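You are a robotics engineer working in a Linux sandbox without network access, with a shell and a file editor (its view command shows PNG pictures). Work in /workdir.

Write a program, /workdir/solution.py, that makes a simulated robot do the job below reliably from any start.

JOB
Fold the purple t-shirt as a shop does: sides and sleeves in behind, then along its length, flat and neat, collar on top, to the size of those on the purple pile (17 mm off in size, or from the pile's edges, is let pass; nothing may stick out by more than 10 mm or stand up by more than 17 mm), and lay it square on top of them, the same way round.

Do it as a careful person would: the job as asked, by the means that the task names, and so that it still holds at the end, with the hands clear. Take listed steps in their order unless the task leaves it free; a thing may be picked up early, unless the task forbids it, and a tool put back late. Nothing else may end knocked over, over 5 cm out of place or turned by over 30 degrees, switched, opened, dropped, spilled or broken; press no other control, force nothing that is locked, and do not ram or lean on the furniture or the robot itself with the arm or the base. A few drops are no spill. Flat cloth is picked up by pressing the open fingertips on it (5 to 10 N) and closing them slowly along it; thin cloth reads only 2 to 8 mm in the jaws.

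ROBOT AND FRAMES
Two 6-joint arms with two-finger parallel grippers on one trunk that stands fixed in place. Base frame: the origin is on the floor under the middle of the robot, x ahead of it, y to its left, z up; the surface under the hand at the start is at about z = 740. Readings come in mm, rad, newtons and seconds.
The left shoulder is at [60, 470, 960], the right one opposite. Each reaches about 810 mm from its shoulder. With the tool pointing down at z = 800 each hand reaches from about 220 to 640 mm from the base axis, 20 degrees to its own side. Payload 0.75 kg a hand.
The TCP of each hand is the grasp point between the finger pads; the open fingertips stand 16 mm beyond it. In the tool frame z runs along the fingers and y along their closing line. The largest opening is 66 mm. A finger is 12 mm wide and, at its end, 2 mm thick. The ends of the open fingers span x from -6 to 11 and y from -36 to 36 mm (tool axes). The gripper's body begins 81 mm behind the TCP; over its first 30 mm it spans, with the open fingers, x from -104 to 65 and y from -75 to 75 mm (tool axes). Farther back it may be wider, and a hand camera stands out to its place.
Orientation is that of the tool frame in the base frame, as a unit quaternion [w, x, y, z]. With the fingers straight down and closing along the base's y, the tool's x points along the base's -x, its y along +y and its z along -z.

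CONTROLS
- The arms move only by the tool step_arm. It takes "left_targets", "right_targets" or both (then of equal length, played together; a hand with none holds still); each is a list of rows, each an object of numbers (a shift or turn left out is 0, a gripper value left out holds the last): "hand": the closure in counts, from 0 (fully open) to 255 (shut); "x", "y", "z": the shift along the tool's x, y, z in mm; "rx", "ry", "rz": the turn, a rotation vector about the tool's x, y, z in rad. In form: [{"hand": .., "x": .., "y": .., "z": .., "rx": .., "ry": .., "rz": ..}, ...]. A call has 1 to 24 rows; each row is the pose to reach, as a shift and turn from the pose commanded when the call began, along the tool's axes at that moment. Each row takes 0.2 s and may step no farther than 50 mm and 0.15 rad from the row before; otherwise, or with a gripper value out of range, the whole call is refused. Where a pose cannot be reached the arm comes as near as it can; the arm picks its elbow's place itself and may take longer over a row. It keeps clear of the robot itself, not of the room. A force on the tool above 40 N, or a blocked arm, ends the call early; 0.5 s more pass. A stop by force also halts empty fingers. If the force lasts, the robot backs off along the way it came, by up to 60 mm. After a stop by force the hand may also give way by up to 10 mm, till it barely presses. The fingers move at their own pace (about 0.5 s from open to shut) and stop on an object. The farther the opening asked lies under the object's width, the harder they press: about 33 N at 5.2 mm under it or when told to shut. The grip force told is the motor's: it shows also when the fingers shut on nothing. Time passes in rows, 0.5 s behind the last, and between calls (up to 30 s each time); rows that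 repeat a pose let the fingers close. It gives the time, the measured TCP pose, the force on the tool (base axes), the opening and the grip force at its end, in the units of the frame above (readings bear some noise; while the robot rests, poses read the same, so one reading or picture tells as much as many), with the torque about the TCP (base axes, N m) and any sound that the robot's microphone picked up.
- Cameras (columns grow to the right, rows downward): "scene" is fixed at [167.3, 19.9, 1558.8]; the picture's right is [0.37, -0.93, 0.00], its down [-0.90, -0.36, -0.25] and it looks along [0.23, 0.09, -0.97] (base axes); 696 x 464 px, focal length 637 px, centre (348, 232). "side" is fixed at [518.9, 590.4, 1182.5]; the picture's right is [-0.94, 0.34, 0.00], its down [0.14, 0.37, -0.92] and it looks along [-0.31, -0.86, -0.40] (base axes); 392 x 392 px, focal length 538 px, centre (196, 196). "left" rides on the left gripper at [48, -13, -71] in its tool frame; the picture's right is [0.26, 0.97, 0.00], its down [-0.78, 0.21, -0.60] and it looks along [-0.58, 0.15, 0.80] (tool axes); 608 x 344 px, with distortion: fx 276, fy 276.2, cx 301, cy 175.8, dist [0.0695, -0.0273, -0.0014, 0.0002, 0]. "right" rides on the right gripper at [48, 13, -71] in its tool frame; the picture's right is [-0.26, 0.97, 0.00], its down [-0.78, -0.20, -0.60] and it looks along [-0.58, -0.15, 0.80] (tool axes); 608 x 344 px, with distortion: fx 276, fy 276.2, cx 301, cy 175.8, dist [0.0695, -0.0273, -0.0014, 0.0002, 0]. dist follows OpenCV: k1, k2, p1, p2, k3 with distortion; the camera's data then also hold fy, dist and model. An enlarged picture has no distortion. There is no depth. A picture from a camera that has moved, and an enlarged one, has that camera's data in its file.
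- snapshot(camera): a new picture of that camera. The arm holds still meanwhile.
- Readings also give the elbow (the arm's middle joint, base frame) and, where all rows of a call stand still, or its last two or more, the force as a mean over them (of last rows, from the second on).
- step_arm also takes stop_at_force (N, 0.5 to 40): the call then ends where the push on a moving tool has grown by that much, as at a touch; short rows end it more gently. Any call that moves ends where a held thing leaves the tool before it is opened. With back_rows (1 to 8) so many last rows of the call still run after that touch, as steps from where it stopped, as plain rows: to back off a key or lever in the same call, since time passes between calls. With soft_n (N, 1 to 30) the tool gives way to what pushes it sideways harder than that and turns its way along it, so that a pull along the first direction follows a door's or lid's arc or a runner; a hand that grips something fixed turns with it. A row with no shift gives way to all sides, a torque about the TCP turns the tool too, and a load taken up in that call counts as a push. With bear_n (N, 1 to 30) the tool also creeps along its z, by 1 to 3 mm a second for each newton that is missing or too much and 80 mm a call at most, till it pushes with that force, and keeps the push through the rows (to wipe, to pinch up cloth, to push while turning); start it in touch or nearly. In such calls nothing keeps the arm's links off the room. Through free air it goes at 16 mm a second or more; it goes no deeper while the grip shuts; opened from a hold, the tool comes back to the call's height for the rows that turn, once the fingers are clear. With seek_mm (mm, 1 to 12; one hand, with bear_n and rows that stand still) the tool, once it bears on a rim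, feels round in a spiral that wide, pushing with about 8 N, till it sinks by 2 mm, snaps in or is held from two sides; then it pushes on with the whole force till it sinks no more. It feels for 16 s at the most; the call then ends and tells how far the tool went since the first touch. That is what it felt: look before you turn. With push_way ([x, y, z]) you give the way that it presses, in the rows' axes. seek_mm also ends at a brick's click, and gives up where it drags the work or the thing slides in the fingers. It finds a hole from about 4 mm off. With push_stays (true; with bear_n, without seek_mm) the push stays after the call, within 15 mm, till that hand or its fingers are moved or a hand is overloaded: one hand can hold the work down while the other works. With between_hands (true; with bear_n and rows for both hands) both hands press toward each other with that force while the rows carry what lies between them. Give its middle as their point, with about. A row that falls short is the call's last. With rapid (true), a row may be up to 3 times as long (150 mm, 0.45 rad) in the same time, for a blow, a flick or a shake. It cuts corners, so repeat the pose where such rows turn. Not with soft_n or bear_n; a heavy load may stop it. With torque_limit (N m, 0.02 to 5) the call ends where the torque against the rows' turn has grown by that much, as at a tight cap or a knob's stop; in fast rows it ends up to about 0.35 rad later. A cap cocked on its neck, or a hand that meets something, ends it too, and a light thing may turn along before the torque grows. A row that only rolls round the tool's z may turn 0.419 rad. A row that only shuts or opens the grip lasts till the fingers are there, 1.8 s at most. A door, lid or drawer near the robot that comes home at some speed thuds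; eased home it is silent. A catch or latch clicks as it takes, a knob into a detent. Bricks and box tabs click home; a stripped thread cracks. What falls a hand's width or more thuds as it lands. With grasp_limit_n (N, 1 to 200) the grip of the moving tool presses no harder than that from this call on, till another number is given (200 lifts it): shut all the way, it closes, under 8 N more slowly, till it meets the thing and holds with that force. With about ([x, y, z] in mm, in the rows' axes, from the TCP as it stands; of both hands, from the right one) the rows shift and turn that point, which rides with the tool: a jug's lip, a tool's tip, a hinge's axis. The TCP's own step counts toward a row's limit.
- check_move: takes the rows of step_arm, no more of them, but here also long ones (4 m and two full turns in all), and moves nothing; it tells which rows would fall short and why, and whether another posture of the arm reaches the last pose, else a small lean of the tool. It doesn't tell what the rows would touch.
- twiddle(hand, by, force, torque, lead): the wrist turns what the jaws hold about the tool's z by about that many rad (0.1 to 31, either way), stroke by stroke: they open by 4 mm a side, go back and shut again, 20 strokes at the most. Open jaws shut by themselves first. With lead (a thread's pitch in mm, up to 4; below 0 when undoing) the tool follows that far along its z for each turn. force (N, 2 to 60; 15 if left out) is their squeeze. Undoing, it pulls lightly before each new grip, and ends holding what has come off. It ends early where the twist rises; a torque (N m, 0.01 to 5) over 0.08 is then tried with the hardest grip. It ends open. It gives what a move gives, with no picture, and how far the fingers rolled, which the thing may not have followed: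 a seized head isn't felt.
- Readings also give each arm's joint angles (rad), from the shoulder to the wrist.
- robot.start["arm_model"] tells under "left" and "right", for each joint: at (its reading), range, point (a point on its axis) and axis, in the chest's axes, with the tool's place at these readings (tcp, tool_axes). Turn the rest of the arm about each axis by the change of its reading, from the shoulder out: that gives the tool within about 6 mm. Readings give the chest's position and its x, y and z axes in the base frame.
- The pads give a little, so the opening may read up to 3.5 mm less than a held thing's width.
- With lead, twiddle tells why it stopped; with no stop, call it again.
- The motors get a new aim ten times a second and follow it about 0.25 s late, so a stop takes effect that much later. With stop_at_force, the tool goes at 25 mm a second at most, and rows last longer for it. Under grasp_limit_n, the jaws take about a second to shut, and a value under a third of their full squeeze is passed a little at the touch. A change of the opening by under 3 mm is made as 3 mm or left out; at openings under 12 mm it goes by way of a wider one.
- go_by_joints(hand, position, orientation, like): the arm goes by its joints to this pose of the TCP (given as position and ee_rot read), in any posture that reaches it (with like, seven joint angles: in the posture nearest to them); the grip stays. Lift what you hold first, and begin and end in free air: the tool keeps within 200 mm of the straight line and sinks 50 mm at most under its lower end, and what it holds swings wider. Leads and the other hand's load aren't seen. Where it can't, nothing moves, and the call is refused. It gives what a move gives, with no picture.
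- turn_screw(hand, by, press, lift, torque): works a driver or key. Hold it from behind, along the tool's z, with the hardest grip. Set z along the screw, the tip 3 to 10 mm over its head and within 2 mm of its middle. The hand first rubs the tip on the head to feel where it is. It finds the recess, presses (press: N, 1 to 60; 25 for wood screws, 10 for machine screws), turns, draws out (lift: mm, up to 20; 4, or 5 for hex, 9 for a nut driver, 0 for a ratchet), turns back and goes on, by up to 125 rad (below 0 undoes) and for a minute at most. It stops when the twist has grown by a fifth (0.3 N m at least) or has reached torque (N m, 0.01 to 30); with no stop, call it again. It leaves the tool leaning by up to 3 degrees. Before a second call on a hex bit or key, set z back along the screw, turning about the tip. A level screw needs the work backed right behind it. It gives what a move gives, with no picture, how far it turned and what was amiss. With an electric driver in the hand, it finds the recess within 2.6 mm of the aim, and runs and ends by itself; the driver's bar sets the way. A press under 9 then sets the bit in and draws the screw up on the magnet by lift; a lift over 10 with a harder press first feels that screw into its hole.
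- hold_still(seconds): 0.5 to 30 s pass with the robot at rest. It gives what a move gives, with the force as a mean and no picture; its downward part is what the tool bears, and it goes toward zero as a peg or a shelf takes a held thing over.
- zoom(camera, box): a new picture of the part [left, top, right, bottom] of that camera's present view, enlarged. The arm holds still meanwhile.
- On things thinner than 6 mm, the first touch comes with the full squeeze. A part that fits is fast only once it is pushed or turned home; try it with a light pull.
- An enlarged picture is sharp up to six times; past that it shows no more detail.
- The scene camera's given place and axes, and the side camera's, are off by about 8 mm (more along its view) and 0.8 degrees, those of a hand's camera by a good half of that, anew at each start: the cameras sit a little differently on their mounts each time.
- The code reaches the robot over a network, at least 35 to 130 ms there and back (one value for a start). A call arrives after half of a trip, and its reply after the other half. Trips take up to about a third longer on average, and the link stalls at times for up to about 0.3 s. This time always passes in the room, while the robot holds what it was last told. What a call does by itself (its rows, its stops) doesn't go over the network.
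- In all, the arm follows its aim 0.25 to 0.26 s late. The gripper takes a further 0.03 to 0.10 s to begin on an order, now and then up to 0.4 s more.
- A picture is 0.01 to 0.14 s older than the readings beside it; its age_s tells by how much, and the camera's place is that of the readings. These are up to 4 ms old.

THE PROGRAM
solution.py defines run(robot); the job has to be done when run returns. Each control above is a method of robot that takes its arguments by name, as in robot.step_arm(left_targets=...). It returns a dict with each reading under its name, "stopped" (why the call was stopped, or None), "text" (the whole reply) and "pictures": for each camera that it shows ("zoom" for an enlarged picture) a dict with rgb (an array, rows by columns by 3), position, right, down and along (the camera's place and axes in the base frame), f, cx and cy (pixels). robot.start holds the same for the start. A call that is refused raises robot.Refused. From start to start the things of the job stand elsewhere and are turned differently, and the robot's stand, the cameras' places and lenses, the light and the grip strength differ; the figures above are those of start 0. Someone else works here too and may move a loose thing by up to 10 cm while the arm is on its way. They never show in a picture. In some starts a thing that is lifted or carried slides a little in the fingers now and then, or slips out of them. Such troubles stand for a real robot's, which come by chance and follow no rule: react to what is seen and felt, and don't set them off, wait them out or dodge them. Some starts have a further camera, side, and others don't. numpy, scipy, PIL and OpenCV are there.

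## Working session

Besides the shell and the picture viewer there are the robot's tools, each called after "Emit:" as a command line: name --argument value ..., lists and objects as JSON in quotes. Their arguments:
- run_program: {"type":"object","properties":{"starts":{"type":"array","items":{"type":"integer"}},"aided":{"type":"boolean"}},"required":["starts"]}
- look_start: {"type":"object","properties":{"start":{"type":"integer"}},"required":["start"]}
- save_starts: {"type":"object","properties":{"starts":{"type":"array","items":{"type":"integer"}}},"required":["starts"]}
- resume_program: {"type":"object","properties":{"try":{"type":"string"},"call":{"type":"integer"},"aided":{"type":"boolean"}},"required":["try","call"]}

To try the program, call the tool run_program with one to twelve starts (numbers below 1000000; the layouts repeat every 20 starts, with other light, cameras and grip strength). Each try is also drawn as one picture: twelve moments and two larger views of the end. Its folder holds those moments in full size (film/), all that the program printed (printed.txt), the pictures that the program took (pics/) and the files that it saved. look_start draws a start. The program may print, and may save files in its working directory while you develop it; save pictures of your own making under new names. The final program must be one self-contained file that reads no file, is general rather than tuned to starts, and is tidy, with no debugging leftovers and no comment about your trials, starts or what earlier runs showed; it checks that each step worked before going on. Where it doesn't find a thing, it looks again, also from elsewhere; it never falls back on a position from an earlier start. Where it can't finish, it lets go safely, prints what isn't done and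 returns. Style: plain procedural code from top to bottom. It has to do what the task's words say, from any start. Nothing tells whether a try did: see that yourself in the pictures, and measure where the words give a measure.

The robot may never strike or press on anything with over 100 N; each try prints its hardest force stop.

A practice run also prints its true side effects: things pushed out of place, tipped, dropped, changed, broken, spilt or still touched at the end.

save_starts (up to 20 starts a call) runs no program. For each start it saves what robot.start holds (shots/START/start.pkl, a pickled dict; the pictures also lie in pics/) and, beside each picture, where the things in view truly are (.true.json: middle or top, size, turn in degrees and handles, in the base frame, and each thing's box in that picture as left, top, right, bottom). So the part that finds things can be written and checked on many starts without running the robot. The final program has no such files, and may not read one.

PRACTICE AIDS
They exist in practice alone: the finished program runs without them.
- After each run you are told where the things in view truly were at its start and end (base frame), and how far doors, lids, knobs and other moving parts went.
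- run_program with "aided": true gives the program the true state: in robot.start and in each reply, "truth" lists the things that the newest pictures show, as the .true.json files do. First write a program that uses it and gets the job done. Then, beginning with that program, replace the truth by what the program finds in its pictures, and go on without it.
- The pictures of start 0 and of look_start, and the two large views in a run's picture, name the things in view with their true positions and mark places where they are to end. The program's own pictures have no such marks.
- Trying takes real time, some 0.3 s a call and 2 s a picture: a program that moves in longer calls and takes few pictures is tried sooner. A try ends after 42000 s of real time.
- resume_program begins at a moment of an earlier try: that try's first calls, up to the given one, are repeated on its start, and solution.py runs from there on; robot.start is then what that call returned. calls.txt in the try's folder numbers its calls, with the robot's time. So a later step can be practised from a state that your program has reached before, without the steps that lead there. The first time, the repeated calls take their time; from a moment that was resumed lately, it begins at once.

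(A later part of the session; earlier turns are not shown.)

```bash
cd /workdir/dev && cat p1_base.py p2_vis.py
```

```text
import cv2
import numpy as np
from scipy.optimize import least_squares
from scipy.spatial.transform import Rotation as Rot

HANDS = ("left", "right")
SHOULDER = {"left": np.array([60.0, 470, 960]), "right": np.array([60.0, -470, 960])}
SIGN = {"left": 1, "right": -1}
TABLE = 741.0
TIP = 16.0      # the fingertips stand this far beyond the TCP
WRIST = 216.0   # the wrist joint lies this far behind the fingertips

# Half outline of the shirt in its own frame: x from the hem to the collar, y from its middle.
HALF_SHIRT = np.array([(0, 166.5), (264, 166.5), (249, 204.5), (338, 260.5), (346, 252), (396, 172),
                       (439, 66), (450.5, 53), (440.5, 37.5), (434, 10), (434, 0)], float)
SHIRT = np.vstack([HALF_SHIRT, (HALF_SHIRT[::-1] * [1, -1])[1:]])
HEM_CORNER, SLEEVE_CORNER, SHOULDER_X = HALF_SHIRT[0], HALF_SHIRT[3], 429.0


class Failed(Exception):
    """A step that could not be done."""


# ---------------------------------------------------------------- plane geometry

def unit(azimuth):
    return np.array([np.cos(np.radians(azimuth)), np.sin(np.radians(azimuth))])


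def bearing(v):
    return np.degrees(np.arctan2(v[1], v[0]))


def to_base(frame, points):
    """Points of a plane frame (x, y, degrees) in the base frame."""
    return np.asarray(points, float) @ np.array([unit(frame[2]), unit(frame[2] + 90)]) + frame[:2]


def to_frame(frame, points):
    return (np.asarray(points, float) - frame[:2]) @ np.array([unit(frame[2]), unit(frame[2] + 90)]).T


def outline_distance(points, polygon):
    """Signed distance of each point from the nearest side of a closed polygon."""
    sides = np.roll(polygon, -1, 0) - polygon
    rel = points[:, None] - polygon
    along = np.clip((rel * sides).sum(-1) / (sides * sides).sum(-1), 0, 1)
    rel = rel - along[..., None] * sides
    dist = np.linalg.norm(rel, axis=-1)
    i, k = np.arange(len(points)), dist.argmin(1)
    return dist[i, k] * np.sign(sides[k, 0] * rel[i, k, 1] - sides[k, 1] * rel[i, k, 0])


def fit_line(u, v, slope_weight=30.0):
    """Robust line v(u) as polynomial coefficients; a short stretch is taken as nearly level."""
    middle = np.median(u)
    keep = slice(None, None, max(1, len(u) // 80))
    fit = least_squares(lambda c: np.r_[c[0] * (u[keep] - middle) + c[1] - v[keep], slope_weight * c[0]],
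                        [0, np.median(v)], loss="soft_l1", f_scale=1.5, x_scale=[0.01, 1]).x
    return np.array([fit[0], fit[1] - fit[0] * middle])


# ---------------------------------------------------------------- pictures

def lens(pic):
    matrix = np.array([[pic["f"], 0, pic["cx"]], [0, pic.get("fy", pic["f"]), pic["cy"]], [0, 0, 1.0]])
    return matrix, np.array(pic.get("dist", np.zeros(5)), float)


def project(pic, points, place, axes):
    local = (np.array(points, float).reshape(-1, 3) - place) @ axes
    return cv2.projectPoints(local, np.zeros(3), np.zeros(3), *lens(pic))[0].reshape(-1, 2)


def on_plane(pic, pixels, z):
    """Where the pixels' rays meet the level plane at height z (x, y)."""
    if len(pixels) == 0:
        return np.zeros((0, 2))
    flat = cv2.undistortPoints(np.array(pixels, float).reshape(-1, 1, 2), *lens(pic)).reshape(-1, 2)
    rays, place = np.c_[flat, np.ones(len(flat))] @ pic["axes"].T, pic["place"]
    return place[:2] + rays[:, :2] * ((z - place[2]) / np.minimum(rays[:, 2], -1e-3))[:, None]


def colour_masks(pic):
    """Masks of the purple cloth and of the wooden top."""
    r, g, b = np.moveaxis(cv2.GaussianBlur(pic["rgb"], (0, 0), 0.8).astype(np.float32) + 4, 2, 0)
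    purple = (np.log(b / g) > 0.17) & (r > g) & (b > 45)
    wood = (np.log(r / b) > np.where(r > 70, 0.15, 0.3)) & (np.log(g / b) > 0.08) & (r > 40)
    return cv2.morphologyEx(purple.astype(np.uint8), cv2.MORPH_OPEN, np.ones((3, 3))), wood.astype(np.uint8)


def edge_pixels(pic, shadow=3):
    """Pixels where cloth borders on the table, or on a shadow so many pixels wide;
    borders with the arms and the picture's rim are left out."""
    purple, wood = colour_masks(pic)
    contours = cv2.findContours(purple, cv2.RETR_EXTERNAL, cv2.CHAIN_APPROX_NONE)[0]
    contours = [c.reshape(-1, 2) for c in contours if cv2.contourArea(c) > 150]
    if not contours:
        return np.zeros((0, 2))
    px = np.vstack(contours)
    inside = np.all((px > 2) & (px < np.array(purple.shape[::-1]) - 3), axis=1)
    return px[inside & (cv2.dilate(wood, np.ones((2 * shadow + 1,) * 2))[px[:, 1], px[:, 0]] > 0)]


def edge_points(pic, z=TABLE + 1, shadow=3):
    return on_plane(pic, edge_pixels(pic, shadow), z)


def top_map(pic, z, cell=5.0):
    """Grid over the table: +1 cloth, -1 wood, 0 unseen. Index (i, j) lies at origin + cell * (i, j)."""
    origin = np.array([-100.0, -600.0])
    grid = origin + cell * np.moveaxis(np.indices((int(1100 / cell), int(1500 / cell))), 0, 2)
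    purple, wood = colour_masks(pic)
    pixels = np.argwhere(np.ones_like(purple))[:, ::-1]
    index = np.round((on_plane(pic, pixels, z) - origin) / cell).astype(int)
    ok = np.all((index >= 0) & (index < grid.shape[:2]), axis=1)
    total = np.zeros(grid.shape[:2], np.float32)
    np.add.at(total, tuple(index[ok].T), (purple.astype(np.float32) - wood).ravel()[ok])
    return np.sign(total), origin, cell


def search_shape(pic, polygon, z, turns):
    """Coarse frame (x, y, degrees) in which the polygon covers most cloth and least wood."""
    grid, origin, cell = top_map(pic, z)
    grid[grid < 0] = -2
    best = (-np.inf, None)
    for turn in turns:
        corners = to_base([0, 0, turn], polygon) / cell
        low = np.floor(corners.min(0))
        stamp = np.zeros(np.ceil(corners.max(0) - low).astype(int) + 1, np.float32)
        cv2.fillPoly(stamp, [np.round(corners - low).astype(np.int32)[:, ::-1]], 1.0)
        score = cv2.matchTemplate(grid, stamp, cv2.TM_CCORR) / stamp.sum()
        at = np.unravel_index(score.argmax(), score.shape)
        if score[at] > best[0]:
            best = (score[at], np.r_[origin + cell * (at - low), turn])
    return best[1]


def fit_shape(points, polygon, frame, part=None, gates=(40, 18, 8)):
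    """Refines the frame so that the polygon lies on the edge points (those in the given part of it).
    Returns the frame, or None where too little of the outline is seen."""
    guess = frame = np.array(frame, float)
    for gate in gates:
        local = to_frame(frame, points)
        near = np.abs(outline_distance(local, polygon)) < gate if len(points) else np.zeros(0, bool)
        if part is not None:
            near &= part(local)
        if near.sum() < 60:
            return None
        used = points[near][::max(1, near.sum() // 200)]
        frame = frame + least_squares(
            lambda step: np.r_[outline_distance(to_frame(frame + step, used), polygon), 0.05 * (frame + step - guess)],
            np.zeros(3), loss="soft_l1", f_scale=2.0).x
    return frame


def corner_near(points, expected, direction, radius=45):
    """The edge point farthest along the azimuth near the expected corner; None if there is no edge."""
    points = points[np.linalg.norm(points - expected, axis=1) < radius]
    if len(points) < 10:
        return None
    reach = points @ unit(direction)
    log("corner", points[reach > reach.max() - 2].mean(0) - expected)  #D
    return points[reach > reach.max() - 2].mean(0)


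def side_line(points, frame, side, span, band=(55, 135)):
    """Line |y|(x), in the frame, of the edge on that side (+1 left, -1 right) within span; None if unseen."""
    x, y = (to_frame(frame, points) * [1, side]).T
    near = (x > span[0]) & (x < span[1]) & (y > band[0]) & (y < band[1])
    return fit_line(x[near], y[near]) if near.sum() >= 25 else None


def middle_line(points, frame, span):
    """The frame moved onto the middle between the two side edges, and the half width as a line; None if unseen."""
    for band in ((55, 135), (70, 118)):
        left, right = (side_line(points, frame, side, span, band) for side in (1, -1))
        if left is None or right is None:
            return None
        slope, offset = (left - right) / 2
        frame = np.r_[to_base(frame, [0, offset]), frame[2] + np.degrees(slope)]
    return frame, (left + right) / 2


def end_of(points, frame, span, across, percentile=50):
    """Place along the frame's x of the edge within span, judged where |y| is within across; None if unseen."""
    x, y = to_frame(frame, points).T
    near = (x > span[0]) & (x < span[1]) & (np.abs(y) >= across[0]) & (np.abs(y) < across[1])
    return np.percentile(x[near], percentile) if near.sum() >= 12 else None
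```

```bash
cd /workdir/dev && cat p3_move.py p4_side.py
```

```text
# ---------------------------------------------------------------- moving the arms

AIM = {}     # per hand: the commanded fingertip point, tool rotation and opening
NOW = {}     # the latest readings
MOUNT = {}   # per hand: its camera's place in the tool frame
SCENE = {}   # the scene camera's calibrated place and axes


class Slipped(Failed):
    """The cloth left the jaws."""


def tool_pose(hand):
    """Measured fingertip point and tool rotation."""
    axes = Rot.from_quat(np.roll(NOW[hand + "_ee_rot"], -1)).as_matrix()
    return np.array(NOW[hand + "_position"], float) + TIP * axes[:, 2], axes


def tip_of(hand):
    return tool_pose(hand)[0]


def facing(closing=90.0, tilt=0.0, toward=0.0, roll=0.0, side=1):
    """Tool rotation: jaws closing along an azimuth, fingers leaning by tilt toward an azimuth, then
    rolled about their own axis (degrees). With side -1 it is the mirror image in the base's x-z plane."""
    upright = Rot.from_euler("z", closing - 90, degrees=True).as_matrix() @ np.diag([-1.0, 1, -1])
    lean = Rot.from_rotvec(np.r_[unit(toward - 90), 0] * np.radians(tilt)).as_matrix()
    mirror = np.diag([1.0, side, 1])
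    return mirror @ lean @ upright @ Rot.from_euler("z", roll, degrees=True).as_matrix() @ mirror


def blend(a, b, share):
    return a @ Rot.from_rotvec(Rot.from_matrix(a.T @ b).as_rotvec() * share).as_matrix()


def stretch(hand, tip, axes):
    """Distance of the wrist from the shoulder."""
    return np.linalg.norm(np.array(tip, float) - WRIST * axes[:, 2] - SHOULDER[hand])


def leaning(hand, tip, closing, toward, least=0, side=1, limit=571):
    """The rotation with the least tilt toward the azimuth that reaches the point in comfort."""
    for tilt in range(least, 50):
        axes = facing(closing, tilt, toward, side=side)
        if stretch(hand, tip, axes) < limit:
            break
    return axes


def give(hand, point):
    """Millimetres by which the soft arm yields to one newton there."""
    return (np.linalg.norm(np.array(point[:2]) - SHOULDER[hand][:2]) / 560) ** 2 / 0.9


def plan_rows(ways, step):
    """Rows of poses from the commanded ones through the ways, for the hands named in them."""
    last = {hand: AIM[hand] for hand in HANDS if any(hand in way for way in ways)}
    rows = []
    for way in ways:
        goal, count = {}, way.get("rows", 1)
        for hand, pose in last.items():
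            asked = list(way.get(hand, ())) + [None] * 3
            goal[hand] = [old if new is None else new for old, new in zip(pose, asked)]
            goal[hand][0] = np.array(goal[hand][0], float)
            turn = Rot.from_matrix(pose[1].T @ goal[hand][1]).magnitude()
            count = max(count, np.linalg.norm(goal[hand][0] - pose[0]) / step, turn / 0.13)
        count = int(np.ceil(count))
        for share in np.arange(1, count + 1) / count:
            rows.append({hand: [pose[0] + share * (goal[hand][0] - pose[0]),
                                blend(pose[1], goal[hand][1], share), goal[hand][2]] for hand, pose in last.items()})
        last = goal
    return rows


def as_target(hand, pose):
    tip, axes, _ = AIM[hand]
    shift = axes.T @ ((pose[0] - TIP * pose[1][:, 2]) - (tip - TIP * axes[:, 2]))
    turn = Rot.from_matrix(axes.T @ pose[1]).as_rotvec()
    return dict(zip(("x", "y", "z", "rx", "ry", "rz"), map(float, np.r_[shift, turn])),
                hand=int(round(255 * (1 - pose[2] / 66))))


def nearest_row(rows):
    def distance(row):
        return sum(np.linalg.norm(pose[0] - tip_of(hand))
                   + 100 * Rot.from_matrix(pose[1].T @ tool_pose(hand)[1]).magnitude() for hand, pose in row.items())
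    return int(np.argmin([distance(row) for row in rows]))


def move(robot, *ways, step=40.0, retries=2, **options):
    """Plays ways of the form {hand: (fingertip point, rotation, opening), "rows": least number of rows};
    what is left out or None stays as it is. Returns whether a touch ended it, where one was asked for."""
    rows = plan_rows(ways, step)
    while rows:
        part, rows = rows[:24], rows[24:]
        reply = robot.step_arm(**{hand + "_targets": [as_target(hand, row[hand]) for row in part]
                                  for hand in part[0]}, **options)
        NOW.update(reply)
        if not reply["stopped"]:
            short = "out of reach" in reply["text"]
            AIM.update(part[nearest_row(part)] if short else part[-1])
            trace(part)  #D
            if short and max(np.linalg.norm(pose[0] - AIM[hand][0]) for hand, pose in part[-1].items()) > 25:
                raise Failed("a pose was out of reach")
            continue
        reached = nearest_row(part)
        if "as was asked" in reply["stopped"]:
            for hand, pose in part[reached].items():
                line = part[-1][hand][0] - AIM[hand][0]
                AIM[hand] = [pose[0] + line * (line @ (tip_of(hand) - pose[0])) / max(line @ line, 1), *pose[1:]]
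            trace(part)  #D
            return True
        for hand, pose in part[reached].items():
            AIM[hand] = [*tool_pose(hand), pose[2]]
        trace(part)  #D
        if "left the tool" in reply["stopped"]:
            raise Slipped("the cloth slipped out of the fingers")
        if retries == 0:
            raise Failed("an arm was stopped: " + reply["stopped"])
        retries -= 1
        rows = plan_rows(part[min(reached + 1, len(part) - 1):] + rows, step)
    return False


def shifted(hands, shift):
    return {hand: (AIM[hand][0] + shift,) for hand in hands}


def make_up(robot, goals, weights=(1, 1, 0), tolerance=2.5):
    """Makes up for what the soft arms lack to the fingertip points."""
    lack = {hand: np.clip((goal - tip_of(hand)) * weights, -18, 18) for hand, goal in goals.items()}
    if max(np.linalg.norm(v) for v in lack.values()) > tolerance:
        move(robot, {hand: (AIM[hand][0] + v,) for hand, v in lack.items()}, step=15)


def withdraw(robot, hands=HANDS):
    """Takes the hands up and aside, out of the scene camera's view of the shirt."""
    ways = [{}, {}]
    for hand in hands:
        rest = np.array([280, 310 * SIGN[hand], 950.0])
        tip = AIM[hand][0]
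        ways[0][hand] = (np.r_[tip[:2] + 0.2 * (rest - tip)[:2], max(tip[2], 840)],)
        ways[1][hand] = (rest, facing(), 66)
    move(robot, *ways)


def holds(hand):
    return NOW[hand + "_finger_gap"] > 0.7


# ---------------------------------------------------------------- looking

def picture(robot, camera):
    """A new picture, with the camera's place and axes as far as they are calibrated."""
    pic = dict(robot.snapshot(camera=camera)["pictures"][camera])
    u, _, v = np.linalg.svd(np.array([pic["right"], pic["down"], pic["along"]], float).T)
    pic.update(place=np.array(pic["position"], float), axes=u @ v)
    if camera == "scene":
        pic.update(SCENE)
    elif camera in MOUNT:
        tip, axes = tool_pose(camera)
        pic["place"] = tip + axes @ (MOUNT[camera] - [0, 0, TIP])
    return pic


def scene_edges(robot, z):
    return edge_points(picture(robot, "scene"), z)


def calibrate_scene(pic, frame):
    """Finds the scene camera's height and lean from the outline of the flat shirt. Returns the shirt's frame."""
    def camera(step):
        return dict(place=pic["place"] + [0, 0, step[0]],
                    axes=Rot.from_rotvec([*step[1:3], 0], degrees=True).as_matrix() @ pic["axes"])

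    def misfit(step):
        points = to_frame(frame + step[3:], on_plane({**pic, **camera(step)}, pixels, TABLE + 1))
        return np.r_[outline_distance(points, SHIRT) + 0.8, step[:3] * [0.15, 2, 2]]

    pixels = edge_pixels(pic)
    pixels = pixels[np.abs(outline_distance(to_frame(frame, on_plane(pic, pixels, TABLE + 1)), SHIRT)) < 10]
    pixels = pixels[::max(1, len(pixels) // 300)]
    step = least_squares(misfit, np.zeros(6), loss="soft_l1").x
    SCENE.update(camera(step))
    log("scene", step)  #D
    return frame + step[3:]


def fingertip_corners(shade, hand):
    """Pixels of the four inner corners of the open fingertips, which are darker and greyer than all behind them."""
    shade = shade[:, ::SIGN[hand]]
    corners = []
    for (x0, x1, y0, y1), directions in (((130, 260, 50, 170), ((1, -1), (1, 0.27))),
                                         ((340, 470, 100, 230), ((-0.15, -1), (-1, -0.17)))):
        window = cv2.resize(np.ascontiguousarray(shade[y0:y1, x0:x1]), None, fx=4, fy=4, interpolation=cv2.INTER_CUBIC)
        dark = (window <= np.mean(np.percentile(window, [8, 75]))).astype(np.uint8)
        _, labels, stats, _ = cv2.connectedComponentsWithStats(cv2.morphologyEx(dark, cv2.MORPH_OPEN, np.ones((5, 5))))
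        finger = np.argwhere(labels == (1 + stats[1:, 4].argmax() if len(stats) > 1 else 0))[:, ::-1]
        for direction in directions:
            reach = finger @ direction / np.hypot(*direction)
            corners.append([x0, y0] + (finger[reach > reach.max() - 1.5].mean(0) - 1.5) / 4)
    corners = np.array(corners)
    if hand == "right":
        corners[:, 0] = shade.shape[1] - 1 - corners[:, 0]
    return corners


def calibrate_mount(hand, pics):
    """Finds the hand camera's place on its gripper from where it sees the open fingertips (last picture: now)."""
    axes = tool_pose(hand)[1].T @ pics[-1]["axes"]
    tips = np.array([[5.8, -33.1, TIP], [-3.8, -32.9, TIP], [5.8, 33.1, TIP], [-3.8, 32.9, TIP]]) * [1, SIGN[hand], 1]
    nominal = np.array([48, -13 * SIGN[hand], -71.0])
    smooth = [cv2.GaussianBlur(pic["rgb"], (0, 0), 0.8).astype(np.float32) for pic in pics]
    shades = [2 * np.ptp(rgb, axis=2) + rgb.max(2) for rgb in smooth]
    best, MOUNT[hand] = 4.0, nominal
    for shade in shades + [np.max(shades, 0), np.median(shades, 0)]:
        seen = fingertip_corners(shade, hand)
        fit = least_squares(lambda place: (project(pics[-1], tips, place, axes) - seen).ravel(), nominal)
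        if np.abs(fit.fun).max() < best and np.linalg.norm(fit.x - nominal) < 20:
            best, MOUNT[hand] = np.abs(fit.fun).max(), fit.x
    log("mount", hand, MOUNT[hand], best)  #D


def shirt_outline(creases):
    """Outline of the shirt with the sides folded at the creases {side: line |y|(x)}."""
    halves = []
    for side in (1, -1):
        half = HALF_SHIRT
        if side in creases:
            hem, shoulder = np.polyval(creases[side], [0, SHOULDER_X])
            shoulder_x = np.interp(shoulder, HALF_SHIRT[7:2:-1, 1], HALF_SHIRT[7:2:-1, 0])
            half = np.vstack([(0, hem), (shoulder_x, shoulder), HALF_SHIRT[7:]])
        halves.append(half * [1, side])
    return np.vstack([halves[0], halves[1][-2::-1]])


def locate_shirt(robot, creases, guess=None, part=None):
    """Frame of the shirt (the middle of its hem and the direction of its collar) and the edge points seen."""
    outline = shirt_outline(creases)
    for attempt in range(3):
        pic = picture(robot, "scene")
        if guess is None or attempt:
            guess = search_shape(pic, outline, TABLE + 2, range(-40, 41, 4))
        points = edge_points(pic, TABLE + 2)
        frame = fit_shape(points, outline, guess, part)
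        if frame is not None:
            log("shirt", frame)  #D
            return frame, points
        if all(AIM[hand][2] > 0 for hand in HANDS):
            move(robot, {hand: ([250, (340 + 40 * attempt) * SIGN[hand], 1000], facing()) for hand in HANDS})
    raise Failed("the shirt was not found")


def shirt_corners(points, frame, side):
    """Corner of the hem and of the sleeve on that side: as seen, or else where the frame puts them."""
    corners = []
    for corner, direction in ((HEM_CORNER, 135), (SLEEVE_CORNER, 75)):
        expected = to_base(frame, corner * [1, side])
        seen = corner_near(points, expected, frame[2] + side * direction, 40)
        corners.append(expected if seen is None else seen)
    return corners


def survey(robot):
    """Finds the shirt and ties the scene camera to the hands, which look at the sleeves from close by."""
    pics = {hand: [robot.start["pictures"][hand]] for hand in HANDS if hand in robot.start["pictures"]}
    withdraw(robot)
    for hand in HANDS:
        pics.setdefault(hand, []).append(picture(robot, hand))
    frame, _ = locate_shirt(robot, {})
    frame = calibrate_scene(picture(robot, "scene"), frame)
    expected = {hand: to_base(frame, SLEEVE_CORNER * [1, side]) for hand, side in SIGN.items()}
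    for height in (850, 785):
        way = {}
        for hand, corner in expected.items():
            tip = np.r_[corner - [12, 8 * SIGN[hand]], height]
            way[hand] = (tip, leaning(hand, tip, 90, -20, side=SIGN[hand]))
        move(robot, way)
        for hand in HANDS:
            pics[hand].append(picture(robot, hand))
    found = {}
    for hand in HANDS:
        calibrate_mount(hand, pics[hand])
        corner = corner_near(edge_points(picture(robot, hand)), expected[hand], frame[2] + 75 * SIGN[hand], 55)
        found[hand] = expected[hand] if corner is None else corner
    turn = np.clip(bearing(found["left"] - found["right"]) - bearing(expected["left"] - expected["right"]), -3, 3)
    shift = sum(found.values()) / 2 - to_base([0, 0, turn], sum(expected.values()) / 2)
    tie = np.r_[shift, turn]
    SCENE.update(place=np.r_[to_base(tie, SCENE["place"][:2]), SCENE["place"][2]],
                 axes=Rot.from_euler("z", turn, degrees=True).as_matrix() @ SCENE["axes"])
    log("survey", *found.values(), to_base(tie, frame[:2]), frame[2] + turn)  #D
    withdraw(robot)
    return np.r_[to_base(tie, frame[:2]), frame[2] + turn]

# ---------------------------------------------------------------- folding the sides in

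HEM_X = 244.0        # nearest that an upright hand may come to the robot's trunk
PINCH_Y = 74.0       # a hem corner this far across is in reach of the other side's upright hand
FOLD_Y = {-1: -33.0, 1: 10.0}   # where the shirt's middle lies while that side is folded


def slide(robot, hand, point, shift, closing):
    """Presses the open fingertips on the shirt and slides it over the table."""
    way = shift / np.linalg.norm(shift)
    far = max((point, point + shift), key=lambda p: np.linalg.norm(p - SHOULDER[hand][:2]))
    outward = bearing(far - SHOULDER[hand][:2])
    if np.linalg.norm(far - SHOULDER[hand][:2]) > 565:
        closing = outward + 90
    axes = leaning(hand, [*far, TABLE - 6], closing % 180, outward)
    move(robot, {hand: ([*point, 800], axes, 66)}, {hand: ([*point, 762],)},
         {hand: ([*point, TABLE + 3 - 8 * give(hand, point)],), "rows": 3})
    start = tip_of(hand)
    move(robot, shifted([hand], np.r_[shift + 18 * way, 0]), step=22)
    make_up(robot, {hand: start + np.r_[shift + 3 * way, 0]}, tolerance=7)
    move(robot, shifted([hand], np.r_[-12 * way, 30]), shifted([hand], np.r_[-20 * way, 90]))
    withdraw(robot, [hand])


def pinch(robot, grips):
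    """Pinches up corners of the cloth: one fingertip on the cloth, the other on the table beside it.
    A grip has the corner, its direction (pointing), the closing azimuth (outward), depth and axes.
    Returns how far from where it was expected each hand found its corner."""
    def middle(grip, corner):
        return corner + unit(grip["outward"]) * (5 - grip["depth"] / 2)

    move(robot, *[{hand: ([*middle(g, g["corner"]), z], g["axes"], 66) for hand, g in grips.items()} for z in (815, 768)])
    found = {hand: corner_near(edge_points(picture(robot, hand)), g["corner"], g["pointing"])
             for hand, g in grips.items()}
    if any(corner is None for corner in found.values()):
        raise Slipped("a corner of the shirt was not where it seemed to be")
    spots = {hand: middle(g, found[hand]) for hand, g in grips.items()}
    move(robot, {**{hand: ([*spots[hand], 756], None, g["depth"] + 10) for hand, g in grips.items()}, "rows": 3})
    move(robot, {**{hand: ([*(AIM[hand][0][:2] + spot - tip_of(hand)[:2]), TABLE - 11 * give(hand, spot)],)
                    for hand, spot in spots.items()}, "rows": 3})
    light = {hand: NOW[hand + "_ft_force"][2] for hand in grips if NOW[hand + "_ft_force"][2] < 7}
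    if light:
        move(robot, {hand: (AIM[hand][0] - [0, 0, min(10 - force, 8) * give(hand, spots[hand])],)
                     for hand, force in light.items()})
    move(robot, {**{hand: (AIM[hand][0] - np.r_[unit(g["outward"]) * (g["depth"] / 4 + 1.5), 0], None, 0)
                    for hand, g in grips.items()}, "rows": 4}, {"rows": 2}, grasp_limit_n=30)
    if not all(holds(hand) for hand in grips):
        raise Slipped("a pinch came up empty")
    return {hand: found[hand] - g["corner"] for hand, g in grips.items()}


def let_go(robot, hands, way):
    """Opens the jaws a little and takes them off the cloth, along the way and up."""
    near, far = {}, {}
    for hand in hands:
        tip, axes, _ = AIM[hand]
        near[hand] = (tip + np.r_[3 * way, 12], None, 24)
        clear = tip + np.r_[12 * way, 80]
        inward = (SHOULDER[hand] - clear) * [1, 1, 0]
        far[hand] = (clear + inward / np.linalg.norm(inward) * np.clip(stretch(hand, clear, axes) - 574, 0, 30),)
    move(robot, {**near, "rows": 2}, {**far, "rows": 3})


def bring_in_reach(robot, frame, creases, side):
    """Slides the shirt until the hand from the other side can pinch this side's hem corner.
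    Returns the shirt's frame and the corners of its hem and sleeve on this side."""
    for slides in range(4):
        frame, points = locate_shirt(robot, creases, frame)
        corners = shirt_corners(points, frame, side)
        shift = np.array([HEM_X, side * PINCH_Y]) - corners[0]
        if (-24 < shift[0] < 12 and -10 < side * shift[1] < 40) or slides == 3:
            return frame, corners
        shift = [max(shift[0], min(shift[0] + 15, 0)), shift[1] - 5 * side * bool(creases)] * np.ones(2)
        if creases:
            flap = to_base(frame, [225, side * (50 - np.polyval(creases[-side], 225))])
            slide(robot, HANDS[side > 0], flap, shift, 90 + frame[2])
        else:
            slide(robot, HANDS[side > 0], to_base(frame, [235, 0]) + 135 * shift / np.linalg.norm(shift), shift, bearing(shift))
        frame = frame + [*shift, 0]
        mark(robot, "slid")  #D


def flap_ways(lifts, shares):
    """Ways along arches; each lift has its two ends (fingertip points), the rotations there and a relative height."""
    ways = []
    for share in shares:
        done, way = (1 - np.cos(np.pi * share)) / 2, {}
        for hand, (start, end, first, last, height) in lifts.items():
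            span = np.linalg.norm((end - start)[:2])
            rise = min(height * span / 2 * np.sin(np.pi * share), 8 + 1.3 * span * done)
            way[hand] = (start + done * (end - start) + [0, 0, rise], blend(first, last, done))
        ways.append(way)
    return ways


def fold_side(robot, frame, creases, side, wanted):
    """Folds one side with its sleeve onto the back, along the wanted line |y|(x). The hand of that side
    takes the sleeve, the other one the hem. Returns the shirt's frame and the crease as they came out."""
    sleeve, hem = HANDS[::side]
    mirror = np.array([1, side])
    frame, corners = bring_in_reach(robot, frame, creases, side)
    turn = side * frame[2]
    grips = {hem: dict(corner=corners[0], pointing=side * (135 + turn),
                       outward=side * (120 + turn), depth=25, axes=facing(120 + turn, side=side)),
             sleeve: dict(corner=corners[1], pointing=side * (75 + turn),
                          outward=side * (75 + turn), depth=16)}
    grips[sleeve]["axes"] = leaning(sleeve, [*grips[sleeve]["corner"], 730], 75 + turn, turn - 15, side=side)
    offsets = pinch(robot, grips)
    held = {hem: HEM_CORNER - 23 * unit(120), sleeve: SLEEVE_CORNER - 14 * unit(75)}

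    # Draw the shirt toward this side, from where both hands reach the whole way over.
    frame = np.array([HEM_X, FOLD_Y[side] - 7 * side, 1.1 * side])
    starts = {hand: np.r_[to_base(frame, held[hand] * mirror) + 0.7 * offsets[hand], 750] for hand in grips}
    starts[sleeve][0] += 6
    starts[hem][0] = max(starts[hem][0], HEM_X + 7)
    log('starts', *starts.values())  #D
    first = {hem: leaning(hem, starts[hem], 95, 95, side=side), sleeve: facing(75, 22, 72, side=side)}
    move(robot, {hand: ([*tip_of(hand)[:2], 750],) for hand in grips},
         {hand: (starts[hand], first[hand]) for hand in grips}, step=28)
    make_up(robot, starts)
    if not all(holds(hand) for hand in grips):
        raise Slipped("the cloth slipped out of the fingers")
    beside_flap = lambda points: side * points[:, 1] < 55
    frame, _ = locate_shirt(robot, creases, frame, beside_flap)
    mark(robot, "dragged")  #D

    ends = {}
    for hand, spare, z in ((hem, 0, 759), (sleeve, 12.5, 764 if creases else 760)):
        x, y = held[hand]
        now = tip_of(hand)[:2]
        across = side * (2 * (np.polyval(wanted, x) + spare) - y) - to_frame(frame, now - 0.5 * offsets[hand])[1]
        ends[hand] = np.r_[now + across * unit(frame[2] + 90), z]
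    last = {hem: leaning(hem, ends[hem], 85, 93, least=25, side=side),
            sleeve: leaning(sleeve, ends[sleeve], 85, -32, least=15, side=side)}
    lifts = {hand: (starts[hand] - [0, 0, 4], ends[hand], first[hand], last[hand], height)
             for hand, height in ((hem, 0.85), (sleeve, 0.75))}
    move(robot, *flap_ways(lifts, np.arange(1, 13) / 12), step=30)
    mark(robot, "fixed")  #D
    let_go(robot, grips, np.array([0, -side]))
    withdraw(robot)
    frame, points = locate_shirt(robot, creases, frame, beside_flap)
    crease = side_line(points, frame, side, (10, 420))
    mark(robot, "side")  #D
    if crease is None:
        raise Failed("a side did not stay folded")
    log("folded", np.polyval(crease, [0, 215, 430]), np.polyval(wanted, [0, 215, 430]))  #D
    return frame, crease
```

```bash
cd /workdir/dev && cat p5_len.py p6_pile.py p7_run.py dbg.py var.py keys.py mk.sh mkx.sh
```

```text
# ---------------------------------------------------------------- folding it along its length

SCOOP_TILT, SCOOP_OPENING = 58.0, 56.0
# The way of the hands over the fold: share of the span, height in half spans, roll and tilt in degrees.
FOLD_WAY = [(0.03, 0.15, 10, 64), (0.10, 0.42, 30, 80), (0.22, 0.70, 55, 97), (0.36, 0.85, 75, 104),
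            (0.50, 0.88, 88, 106), (0.62, 0.76, 95, 102), (0.74, 0.56, 105, 92), (0.85, 0.36, 125, 78),
            (0.94, 0.17, 155, 67), (1, 0, 180, 62)]
EARLY_WAY = FOLD_WAY[:5] + [(0.64, 0.83, 105, 104), (0.78, 0.67, 125, 96), (0.90, 0.42, 150, 80), (0.97, 0.17, 170, 67), (1, 0, 180, 62)]  #D


def lower_finger(axes, opening):
    """From between the fingertips to the lower one."""
    return -np.sign(axes[2, 1]) * axes[:, 1] * (opening / 2 + 1)


def scoop(robot, grips):
    """Slides each hand's lower finger over the table and under an edge of the cloth, then shuts the jaws.
    A grip has the place on the edge, the edge's outward azimuth, the tool's axes, the depth for the lower
    finger and the distance from the near end (or None). Returns per hand the place on the edge that it found."""
    def inward(hand):
        return unit(bearing(grips[hand]["axes"][:, 2]))

    def lower_tip(hand):
        return tip_of(hand) + lower_finger(tool_pose(hand)[1], SCOOP_OPENING)

    def lack(hand, depth):
        return places[hand] + depth * inward(hand) - lower_tip(hand)[:2]

    places = {hand: g["place"] for hand, g in grips.items()}
    move(robot, *[{hand: (np.r_[places[hand] - 28 * inward(hand), z] - lower_finger(g["axes"], SCOOP_OPENING),
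                          g["axes"], SCOOP_OPENING) for hand, g in grips.items()} for z in (820, 775, 758)])
    for hand, g in grips.items():
        if not move(robot, shifted([hand], [0, 0, -40]), step=5, stop_at_force=8):
            raise Failed("the table was not felt")
        edge_frame = np.r_[g["place"], g["outward"]]
        out, along = to_frame(edge_frame, edge_points(picture(robot, hand), lower_tip(hand)[2] + 2, 25)).T
        along = along * SIGN[hand]
        on_edge = (np.abs(out) < 22) & (along < 0) & (along > -45)
        if on_edge.sum() < 10:
            raise Slipped("the cloth's edge was not where it seemed to be")
        offset = np.array([np.median(out[on_edge]), 0])
        if g["from_end"] is not None:
            on_end = (out < offset[0] - 10) & (out > offset[0] - 70) & (np.abs(along - g["from_end"]) < 24)
            if on_end.sum() >= 10:
                offset[1] = SIGN[hand] * (np.median(along[on_end]) - g["from_end"])
        log("edge", hand, offset, lower_tip(hand))  #D
        places[hand] = to_base(edge_frame, offset)

    # A finger pushed along the table digs in, so it only skims, and rises once it is under the cloth.
    for _ in range(5):
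        skim = {hand: (AIM[hand][0] + np.r_[lack(hand, 8) * (lack(hand, 8) @ inward(hand) > 0), 0],) for hand in grips}
        under = {hand: (AIM[hand][0] + np.r_[lack(hand, g["depth"] + 3), 4],) for hand, g in grips.items()}
        if not move(robot, skim, under, step=5, stop_at_force=25):
            break
        move(robot, shifted(grips, [0, 0, 2]))
    log("scoop", *[np.r_[to_frame([*places[h], bearing(inward(h))], lower_tip(h)[:2]), lower_tip(h)[2]] for h in grips])  #D
    mark(robot, "under", *grips)  #D
    move(robot, {**{hand: ([*(lower_tip(hand)[:2] + 4 * inward(hand)), tip_of(hand)[2] - 4], None, 0) for hand in grips},
                 "rows": 4}, {"rows": 2}, grasp_limit_n=30)
    mark(robot, "scooped", *grips)  #D
    if not all(holds(hand) for hand in grips):
        raise Slipped("the fingers did not get under the cloth")
    return places


def draw_out(robot, hands):
    """Lifts the upper fingers off the cloth and draws the lower ones out from under it."""
    move(robot, {**{hand: (AIM[hand][0] - lower_finger(AIM[hand][1], 24), None, 32) for hand in hands}, "rows": 3})
    back = {hand: -unit(bearing(AIM[hand][1][:, 2])) for hand in hands}
    move(robot, {hand: (AIM[hand][0] + np.r_[70 * back[hand], 0],) for hand in hands},
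         {hand: (AIM[hand][0] + np.r_[80 * back[hand], 60],) for hand in hands}, step=18)
    mark(robot, "drawn", *hands)  #D


def side_axes(turn, side, roll, tilt, yaws):
    """Rotation of a hand that holds a side edge, its fingers aslant toward the end that it carries."""
    pointing = side * turn - 90 - np.cos(np.radians(roll)) * yaws[int(roll > 90)]
    return facing(pointing + 180, tilt, pointing, -roll, side)


def take_sides(robot, frame, end, halves, from_end, depth, yaws):
    """Both hands take the side edges close to the near end. Returns per hand the held point in the frame
    and how far the hand's readings are off."""
    grips = {hand: dict(place=to_base(frame, [end + from_end, side * halves]), outward=frame[2] + 90 * side, depth=depth,
                        from_end=from_end, axes=side_axes(frame[2], side, 0, SCOOP_TILT, yaws))
             for hand, side in SIGN.items()}
    places = scoop(robot, grips)
    offsets = {hand: places[hand] - grips[hand]["place"] for hand in HANDS}
    return {hand: to_frame(frame, tip_of(hand)[:2] - offsets[hand]) for hand in HANDS}, offsets


def put_back(robot):
    draw_out(robot, HANDS)
    move(robot, {hand: (AIM[hand][0] + [-80, 40 * side, 50], facing(90, 45, -90, -90, side)) for hand, side in SIGN.items()})
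    withdraw(robot)


def fold_length(robot, frame):
    """Takes the hem by its two corners and lays it on the collar. Returns the packet's frame (its middle
    and the direction of its collar) and its size."""
    points = scene_edges(robot, TABLE + 5)
    frame, half = middle_line(points, frame, (30, 400))
    hem, collar = end_of(points, frame, (-40, 50), (0, 75)), end_of(points, frame, (410, 490), (0, 75), 92)
    log("strip", frame, np.polyval(half, [0, 215, 430]) * 2, hem, collar)  #D
    yaws, from_hem = (V("yaw", 28), 38), V("from_hem", 32)
    held, offsets = take_sides(robot, frame, hem, np.polyval(half, from_hem), from_hem, V("hem_depth", 30), yaws)

    starts, ends = {}, {}
    for hand, side in SIGN.items():
        x, y = held[hand] + [0, side * V("spread", 6)]
        starts[hand] = np.r_[to_base(frame, [x, y]) + offsets[hand], tip_of(hand)[2]]
        ends[hand] = np.r_[to_base(frame, [collar - V("short", 8) - (x - hem), y]) + offsets[hand] * 0.8, 774]
        log("held", hand, x - hem, y, offsets[hand], ends[hand])  #D
    rise = np.linalg.norm(ends["left"] - starts["left"]) / 2
    ways = [{hand: (starts[hand] + share * (ends[hand] - starts[hand]) + [0, 0, height * rise],
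                    side_axes(frame[2], side, roll, tilt, yaws)) for hand, side in SIGN.items()}
            for share, height, roll, tilt in (EARLY_WAY if V("early", 0) else FOLD_WAY)]
    move(robot, *ways[:5], step=30)
    mark(robot, "apex")  #D
    move(robot, *ways[5:8], step=30)
    mark(robot, "late")  #D
    move(robot, *ways[8:], step=30)
    make_up(robot, ends, (1, 1, 1), tolerance=4)
    mark(robot, "hem_laid")  #D
    put_back(robot)

    points = scene_edges(robot, TABLE + 8)
    mark(robot, "packet")  #D
    seen = middle_line(points, frame, (hem + 245, hem + 415))
    fold = end_of(points, frame, (hem + 160, hem + 290), (0, 70))
    if seen is None or fold is None:
        raise Failed("the fold along the length did not come out")
    frame, half = seen
    middle = (fold + collar) / 2
    log("packet", frame, fold, collar - fold, 2 * np.polyval(half, [240, 420]))  #D
    return np.r_[to_base(frame, [middle, 0]), frame[2]], np.array([collar - fold, 2 * np.polyval(half, middle)])

# ---------------------------------------------------------------- laying it on the pile

PILE_TOP = 782.0


def page_axes(turn, tilt, side):
    """Rotation of the hand that holds the packet's side edge, from a tilt of -58 on the table to +62 on the pile."""
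    across = 90 + side * turn
    return facing(across, tilt, across, side=side) @ Rot.from_euler("y", -10, degrees=True).as_matrix()


def take_packet(robot, packet, size, side):
    """The hand on the pile's side takes that edge of the packet while the other one holds it down.
    Returns the held point in the packet's frame."""
    hand, other = HANDS[::side]
    grip_x = V("grip_x", 103) - size[0] / 2
    if V("pin", 1):
        spot = to_base(packet, [grip_x, -25 * side])
        outward = bearing(spot - SHOULDER[other][:2])
        axes = leaning(other, [*spot, TABLE], (outward + 90) % 180, outward)
        move(robot, {other: ([*spot, 830], axes, 40)}, {other: ([*spot, 785],)}, {other: ([*spot, TABLE + 6],), "rows": 3})
    grip = dict(place=to_base(packet, [grip_x, side * size[1] / 2]), outward=packet[2] + 90 * side,
                depth=V("depth", 26), from_end=None, axes=page_axes(packet[2], -SCOOP_TILT, side))
    place = scoop(robot, {hand: grip})[hand]
    held = to_frame(packet, tip_of(hand)[:2] - place + grip["place"])
    log("held", held, size)  #D
    withdraw(robot, [other])
    return held


def turn_onto_pile(robot, held, size, packet, pile, side):
    """Lifts the packet by its edge and lays it on the pile as one turns a page, so that its front comes up."""
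    hand = HANDS[side < 0]
    hanging = abs(held[1]) + size[1] / 2
    top = PILE_TOP + 5 + np.hypot(hanging, size[0] / 2)
    start, mirror = tip_of(hand), np.array([1, side])
    move(robot, {hand: ([*(start[:2] + mirror * [-40, 30]), TABLE + 0.75 * hanging], page_axes(packet[2] + 8 * side, -38, side))},
         {hand: ([*(start[:2] + mirror * [-100, 150]), top + 15], page_axes(packet[2], -12, side))}, step=30)
    mark(robot, "hanging", hand)  #D
    tilt = V("lay_tilt", 62)
    far = size[1] / 2 + V("drag", 25)
    move(robot, {hand: ([*to_base(pile, [held[0], side * far]), top + 15], page_axes(pile[2], 0, side))}, step=35)
    mark(robot, "over", hand)  #D
    ways = []
    for share in np.arange(9) / 8:
        angle = np.pi / 2 * share
        tip = to_base(pile, [held[0], side * (far - hanging * np.sin(angle) ** 1.35)])
        ways.append({hand: ([*tip, PILE_TOP + 18 + (hanging - 18) * max(np.cos(angle), 0) ** 1.35],
                            page_axes(pile[2], tilt * min(1, share * 8 / 7), side))})
    end = np.r_[to_base(pile, held * [1, -1]), PILE_TOP + 15]
    move(robot, *ways, {hand: (end,)}, step=26)
    make_up(robot, {hand: end}, (1, 1, 1))
    mark(robot, "laid", hand)  #D
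    draw_out(robot, [hand])


def view_pile(robot, pile, side):
    """A picture of the pile from above; the hand always comes there by the same way."""
    hand = HANDS[side < 0]
    tip = np.r_[pile[:2] - [np.interp(pile[0], [300, 460], [0, 70]), 13 * side], 1040]
    axes = facing(90, 22, 180)
    move(robot, {hand: (tip - [20, 40 * side, 50], axes, 66)}, {hand: (tip,), "rows": 3})
    return picture(robot, hand)


def nudge(robot, pile, shift, turn, side):
    """Presses the open fingertips on the packet and slides it on the pile."""
    hand = HANDS[side < 0]
    spot = pile[:2] - shift
    move(robot, {hand: ([*spot, 870], facing(90 + pile[2]), 66)}, {hand: ([*spot, 825],)},
         {hand: ([*spot, PILE_TOP + V("nudge_z", 2)],), "rows": 3})
    start = tip_of(hand)
    move(robot, {hand: (AIM[hand][0] + np.r_[shift, 0], facing(90 + pile[2] + turn)), "rows": 3})
    make_up(robot, {hand: start + np.r_[shift, 0]})
    move(robot, {hand: (tip_of(hand) + [0, 0, 15],)}, {hand: (tip_of(hand) + [0, 0, 90],)}, step=20)


def press_and(robot, hand, point, axes, ways, step):
    move(robot, {hand: ([*point, 830], axes, 66)}, {hand: ([*point, 785],)}, {hand: ([*point, V("press_z", 745)],), "rows": 3})
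    move(robot, *ways, step=step)
    move(robot, {hand: (tip_of(hand) + [0, 0, 25],)}, {hand: (tip_of(hand) + [0, 0, 100],)}, step=25)


def see_packet(robot, guess, size):
    box = np.array([(-1, -1), (1, -1), (1, 1), (-1, 1)]) * size / 2
    pic = picture(robot, "scene")
    frame = fit_shape(edge_points(pic, TABLE + 8), box, search_shape(pic, box, TABLE + 8, guess[2] + np.arange(-32, 33, 4)) if V("search", 0) else guess, gates=(60, 35, 18, 8))
    log("seen", frame)
    return frame


def spin_test(robot, packet, size):
    goal = np.array([400.0, 60])
    way = (goal - packet[:2]) / np.linalg.norm(goal - packet[:2])
    spot = packet[:2] + 45 * way
    outward = bearing(spot - SHOULDER["left"][:2])
    axes = leaning("left", [*spot, 739], outward + 90, outward)
    press_and(robot, "left", spot, axes, [{"left": ([*(goal + 55 * way), V("press_z", 745)],)}], 25)
    withdraw(robot, ["left"])
    mark(robot, "near")
    packet = see_packet(robot, np.r_[goal, packet[2]], size)
    turn = 180 - packet[2] + 4
    press_and(robot, "left", packet[:2], facing(-45), [{"left": (None, facing(-45 + turn * k / 4))} for k in (1, 2, 3, 4)], 25)
    move(robot, {"left": (AIM["left"][0] + [-30, 80, 60], facing(110))})
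    withdraw(robot, ["left"])
    mark(robot, "spun")
    packet = see_packet(robot, np.r_[packet[:2], 0], size)
    yaws = (18, 22)
    held, offsets = take_sides(robot, packet, -size[0] / 2, size[1] / 2, 45, V("flip_depth", 30), yaws)
    hang = size[0] / 2 - held["left"][0]
    def way(frame, x, z, roll, tilt):
        return {hand: ([*(to_base(frame, [x, held[hand][1] + 6 * side]) + offsets[hand]), z], side_axes(frame[2], side, roll, tilt, yaws)) for hand, side in SIGN.items()}
    x0 = held["left"][0]
    target = np.array([420.0, 60, 0]); near = -size[0] / 2; base = TABLE
    move(robot, way(packet, x0 + 5, 795, 15, 65), way(packet, x0 + 25, 850, 45, 85), way(packet, x0 + 50, TABLE + hang + 30, 80, 102),
         way(target, near - 10, base + hang + 30, 90, 102), step=30)
    mark(robot, "hanging")
    move(robot, *[way(target, near - 10 + s * (hang + 10), base + 31 + h * (hang - 20), roll, tilt)
                  for s, h, roll, tilt in ((0.08, 0.95, 92, 102), (0.4, 0.75, 105, 98), (0.7, 0.45, 130, 82), (0.9, 0.2, 160, 68), (1, 0, 180, 62))], step=25)
    mark(robot, "laid")
    put_back(robot)
    mark(robot, "flipped")


def run(robot):
    NOW.update(robot.start)
    for hand in HANDS:
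        AIM[hand] = [*tool_pose(hand), 66]
    frame = survey(robot)
    pile, size = true_pile(robot), np.array([229.0, 189.0])
    side = 1
    creases = {}
    taper = 4 / SHOULDER_X
    frame, creases[-1] = fold_side(robot, frame, creases, -1, np.array([taper, size[1] / 2 - 5]))
    wanted = np.array([2 * taper, size[1] - 10]) - creases[-1]
    frame, creases[1] = fold_side(robot, frame, creases, 1, wanted)
    packet, made = fold_length(robot, frame)
    if V("spin", 0):
        return spin_test(robot, packet, made)
    view_pile(robot, pile, side); mark(robot, "before", "left", scene=False)
    withdraw(robot)
    held = take_packet(robot, packet, made, side)
    turn_onto_pile(robot, held, made, packet, pile, side)
    view_pile(robot, pile, side); mark(robot, "after", "left")
    withdraw(robot)

import pickle, sys, traceback
DRY = False
LOG = []
OUT = open("out.txt", "w")
VAR = {}
def V(name, default): return VAR.get(name, default)
def fmt(a):
    if isinstance(a, str): return a
    try: return str(np.round(np.array(a, float), 1).tolist())
    except Exception: return str(a)
def log(*a): print(*map(fmt, a), file=OUT, flush=True)
def trace(part):
    who = [f.name for f in traceback.extract_stack()[:-2] if f.name not in ('<module>', 'run', '_run')][-2:]
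    o = f"  t={NOW['time']:.1f} {'>'.join(who)}"
    for h in part[0]:
        o += f" | {h[0]} {fmt(tip_of(h))} e={fmt(tip_of(h)-part[-1][h][0])} F={np.round(NOW[h+'_ft_force']).astype(int).tolist()} g={NOW[h+'_finger_gap']}"
    if NOW['stopped'] and 'as was asked' in NOW['stopped']: o += ' TOUCH'
    elif NOW['stopped']: o += ' STOP ' + NOW['stopped'][:90]; print('STOP', NOW['time'], who, NOW['stopped'][:70])
    if 'out of reach' in NOW['text']: o += ' SHORT ' + str([v for k, v in NOW.items() if 'out of reach' in k])[:200]; print('SHORT', NOW['time'], who)
    print(o, file=OUT, flush=True)
class Wrap:
    def __init__(s, r): s.r = r; s.start = r.start; s.Refused = r.Refused; s.tag = ''; s.truth = r.start.get('truth', [])
    def __getattr__(s, n):
        def f(**k):
            r = getattr(s.r, n)(**k); s.truth = r.get('truth', s.truth)
            tag = s.tag or [x.name for x in traceback.extract_stack()[:-1] if x.name not in ('picture', '_picture', 'scene_edges', '<dictcomp>')][-1]
            LOG.append((tag, dict(r), {h: list(AIM[h]) for h in AIM})); return r
        return f
_picture = picture
def picture(robot, camera):
    p = _picture(robot, camera)
    if LOG: LOG[-1][1]['pictures'] = {camera: p}
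    return p
def mark(robot, tag, *hands, scene=True):
    robot.tag = tag
    cams = list(hands) + (['side'] if scene and V('side', 0) else []) + (['scene'] if scene else [])
    for c in cams:
        p = picture(robot, c); LOG[-1][1]['pictures'] = {c: p}
    robot.tag = ''
    t = [t for t in robot.truth if t['name'] == 'purple t-shirt']
    if t and scene: log('#' + tag, 'own', [c[:2] for c in t[0]['own_corners']], 'neck', t[0]['neck'], 'top', t[0]['top_z'], 'c', t[0]['centre'])
PILES = {0:(380,494,31),1:(449,488,2),3:(357,418,-18),4:(319,380,22),5:(416,475,-28),6:(321,401,-4),7:(378,486,19),8:(398,431,-3),9:(361,522,15),10:(385,513,8),11:(330,419,31),12:(360,439,-17),13:(389,455,-8),14:(461,506,18),15:(385,490,10),16:(376,406,18),17:(306,505,-5),18:(463,511,11)}
def true_pile(robot): return np.array(PILES[VAR['start']], float)
_run = run
def run(robot):
    VAR['start'] = which(robot) if robot.start.get('time', 0) < 1 else -1
    VAR.update(VARIANTS.get(VAR['start'], {})); VAR.setdefault('side', VAR['start'] in (0, 1, 6, 7, 16))
    try: _run(Wrap(robot))
    except Failed as e: print('FAILED', e); log('FAILED', traceback.format_exc())
    finally:
        if not DRY: pickle.dump(LOG, open('log.pkl', 'wb'))
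VARIANTS = {0: dict(hem_depth=22, from_hem=28, depth=45, drag=10), 1: dict(yaw=18, from_hem=27, depth=60, drag=10), 3: dict(early=1, spin=1),
            4: dict(hem_depth=44, from_hem=38, depth=60, drag=45), 5: dict(early=1, hem_depth=22, from_hem=28, depth=45, drag=45), 6: dict(spin=1, press_z=750),
            7: dict(spread=12, depth=60, drag=25), 9: dict(early=1, hem_depth=44, from_hem=38, spin=1, flip_depth=42, press_z=740),
            10: dict(yaw=18, from_hem=27, hem_depth=22, spread=12, spin=1, flip_depth=20), 16: dict(hem_depth=44, from_hem=38, spread=12, depth=68, drag=25)}
KEYS={(316.1, 156.6, 1028.2): 0, (475.1, 289.2, 966.3): 1, (268.6, 107.2, 1067.9): 2, (318.3, 153.7, 1055.6): 3, (319.5, 150.6, 1058.3): 4, (383.4, 164.9, 987.9): 5, (360.5, 209.5, 1055.3): 6, (321.5, 147.3, 1058.6): 7, (426.0, 252.8, 989.7): 8, (406.1, 202.1, 974.8): 9, (385.8, 157.0, 966.9): 10, (379.5, 172.8, 997.5): 11, (363.7, 204.2, 1036.5): 12, (383.8, 162.7, 968.2): 13, (358.1, 215.0, 1008.0): 14, (378.6, 174.0, 985.0): 15, (400.5, 237.7, 1040.2): 16, (301.9, 183.0, 1073.9): 17, (364.9, 202.7, 1033.1): 18, (266.2, 112.8, 1074.3): 19}
def which(robot):
    p=np.array(robot.start['left_position'])
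    return min(KEYS.items(),key=lambda kv:np.linalg.norm(np.array(kv[0])-p))[1]
#!/bin/bash
cd /workdir/dev
if [ "$1" = final ]; then cat p[1-7]_*.py | grep -v '#D$' > ../solution.py
else cat p[1-7]_*.py keys.py var.py dbg.py > ../solution.py; fi
python3 -m py_compile ../solution.py; date
#!/bin/bash
cd /workdir/dev
cat p[1-6]_*.py $1 keys.py var.py dbg.py > ../solution.py; python3 -m py_compile ../solution.py; date
```

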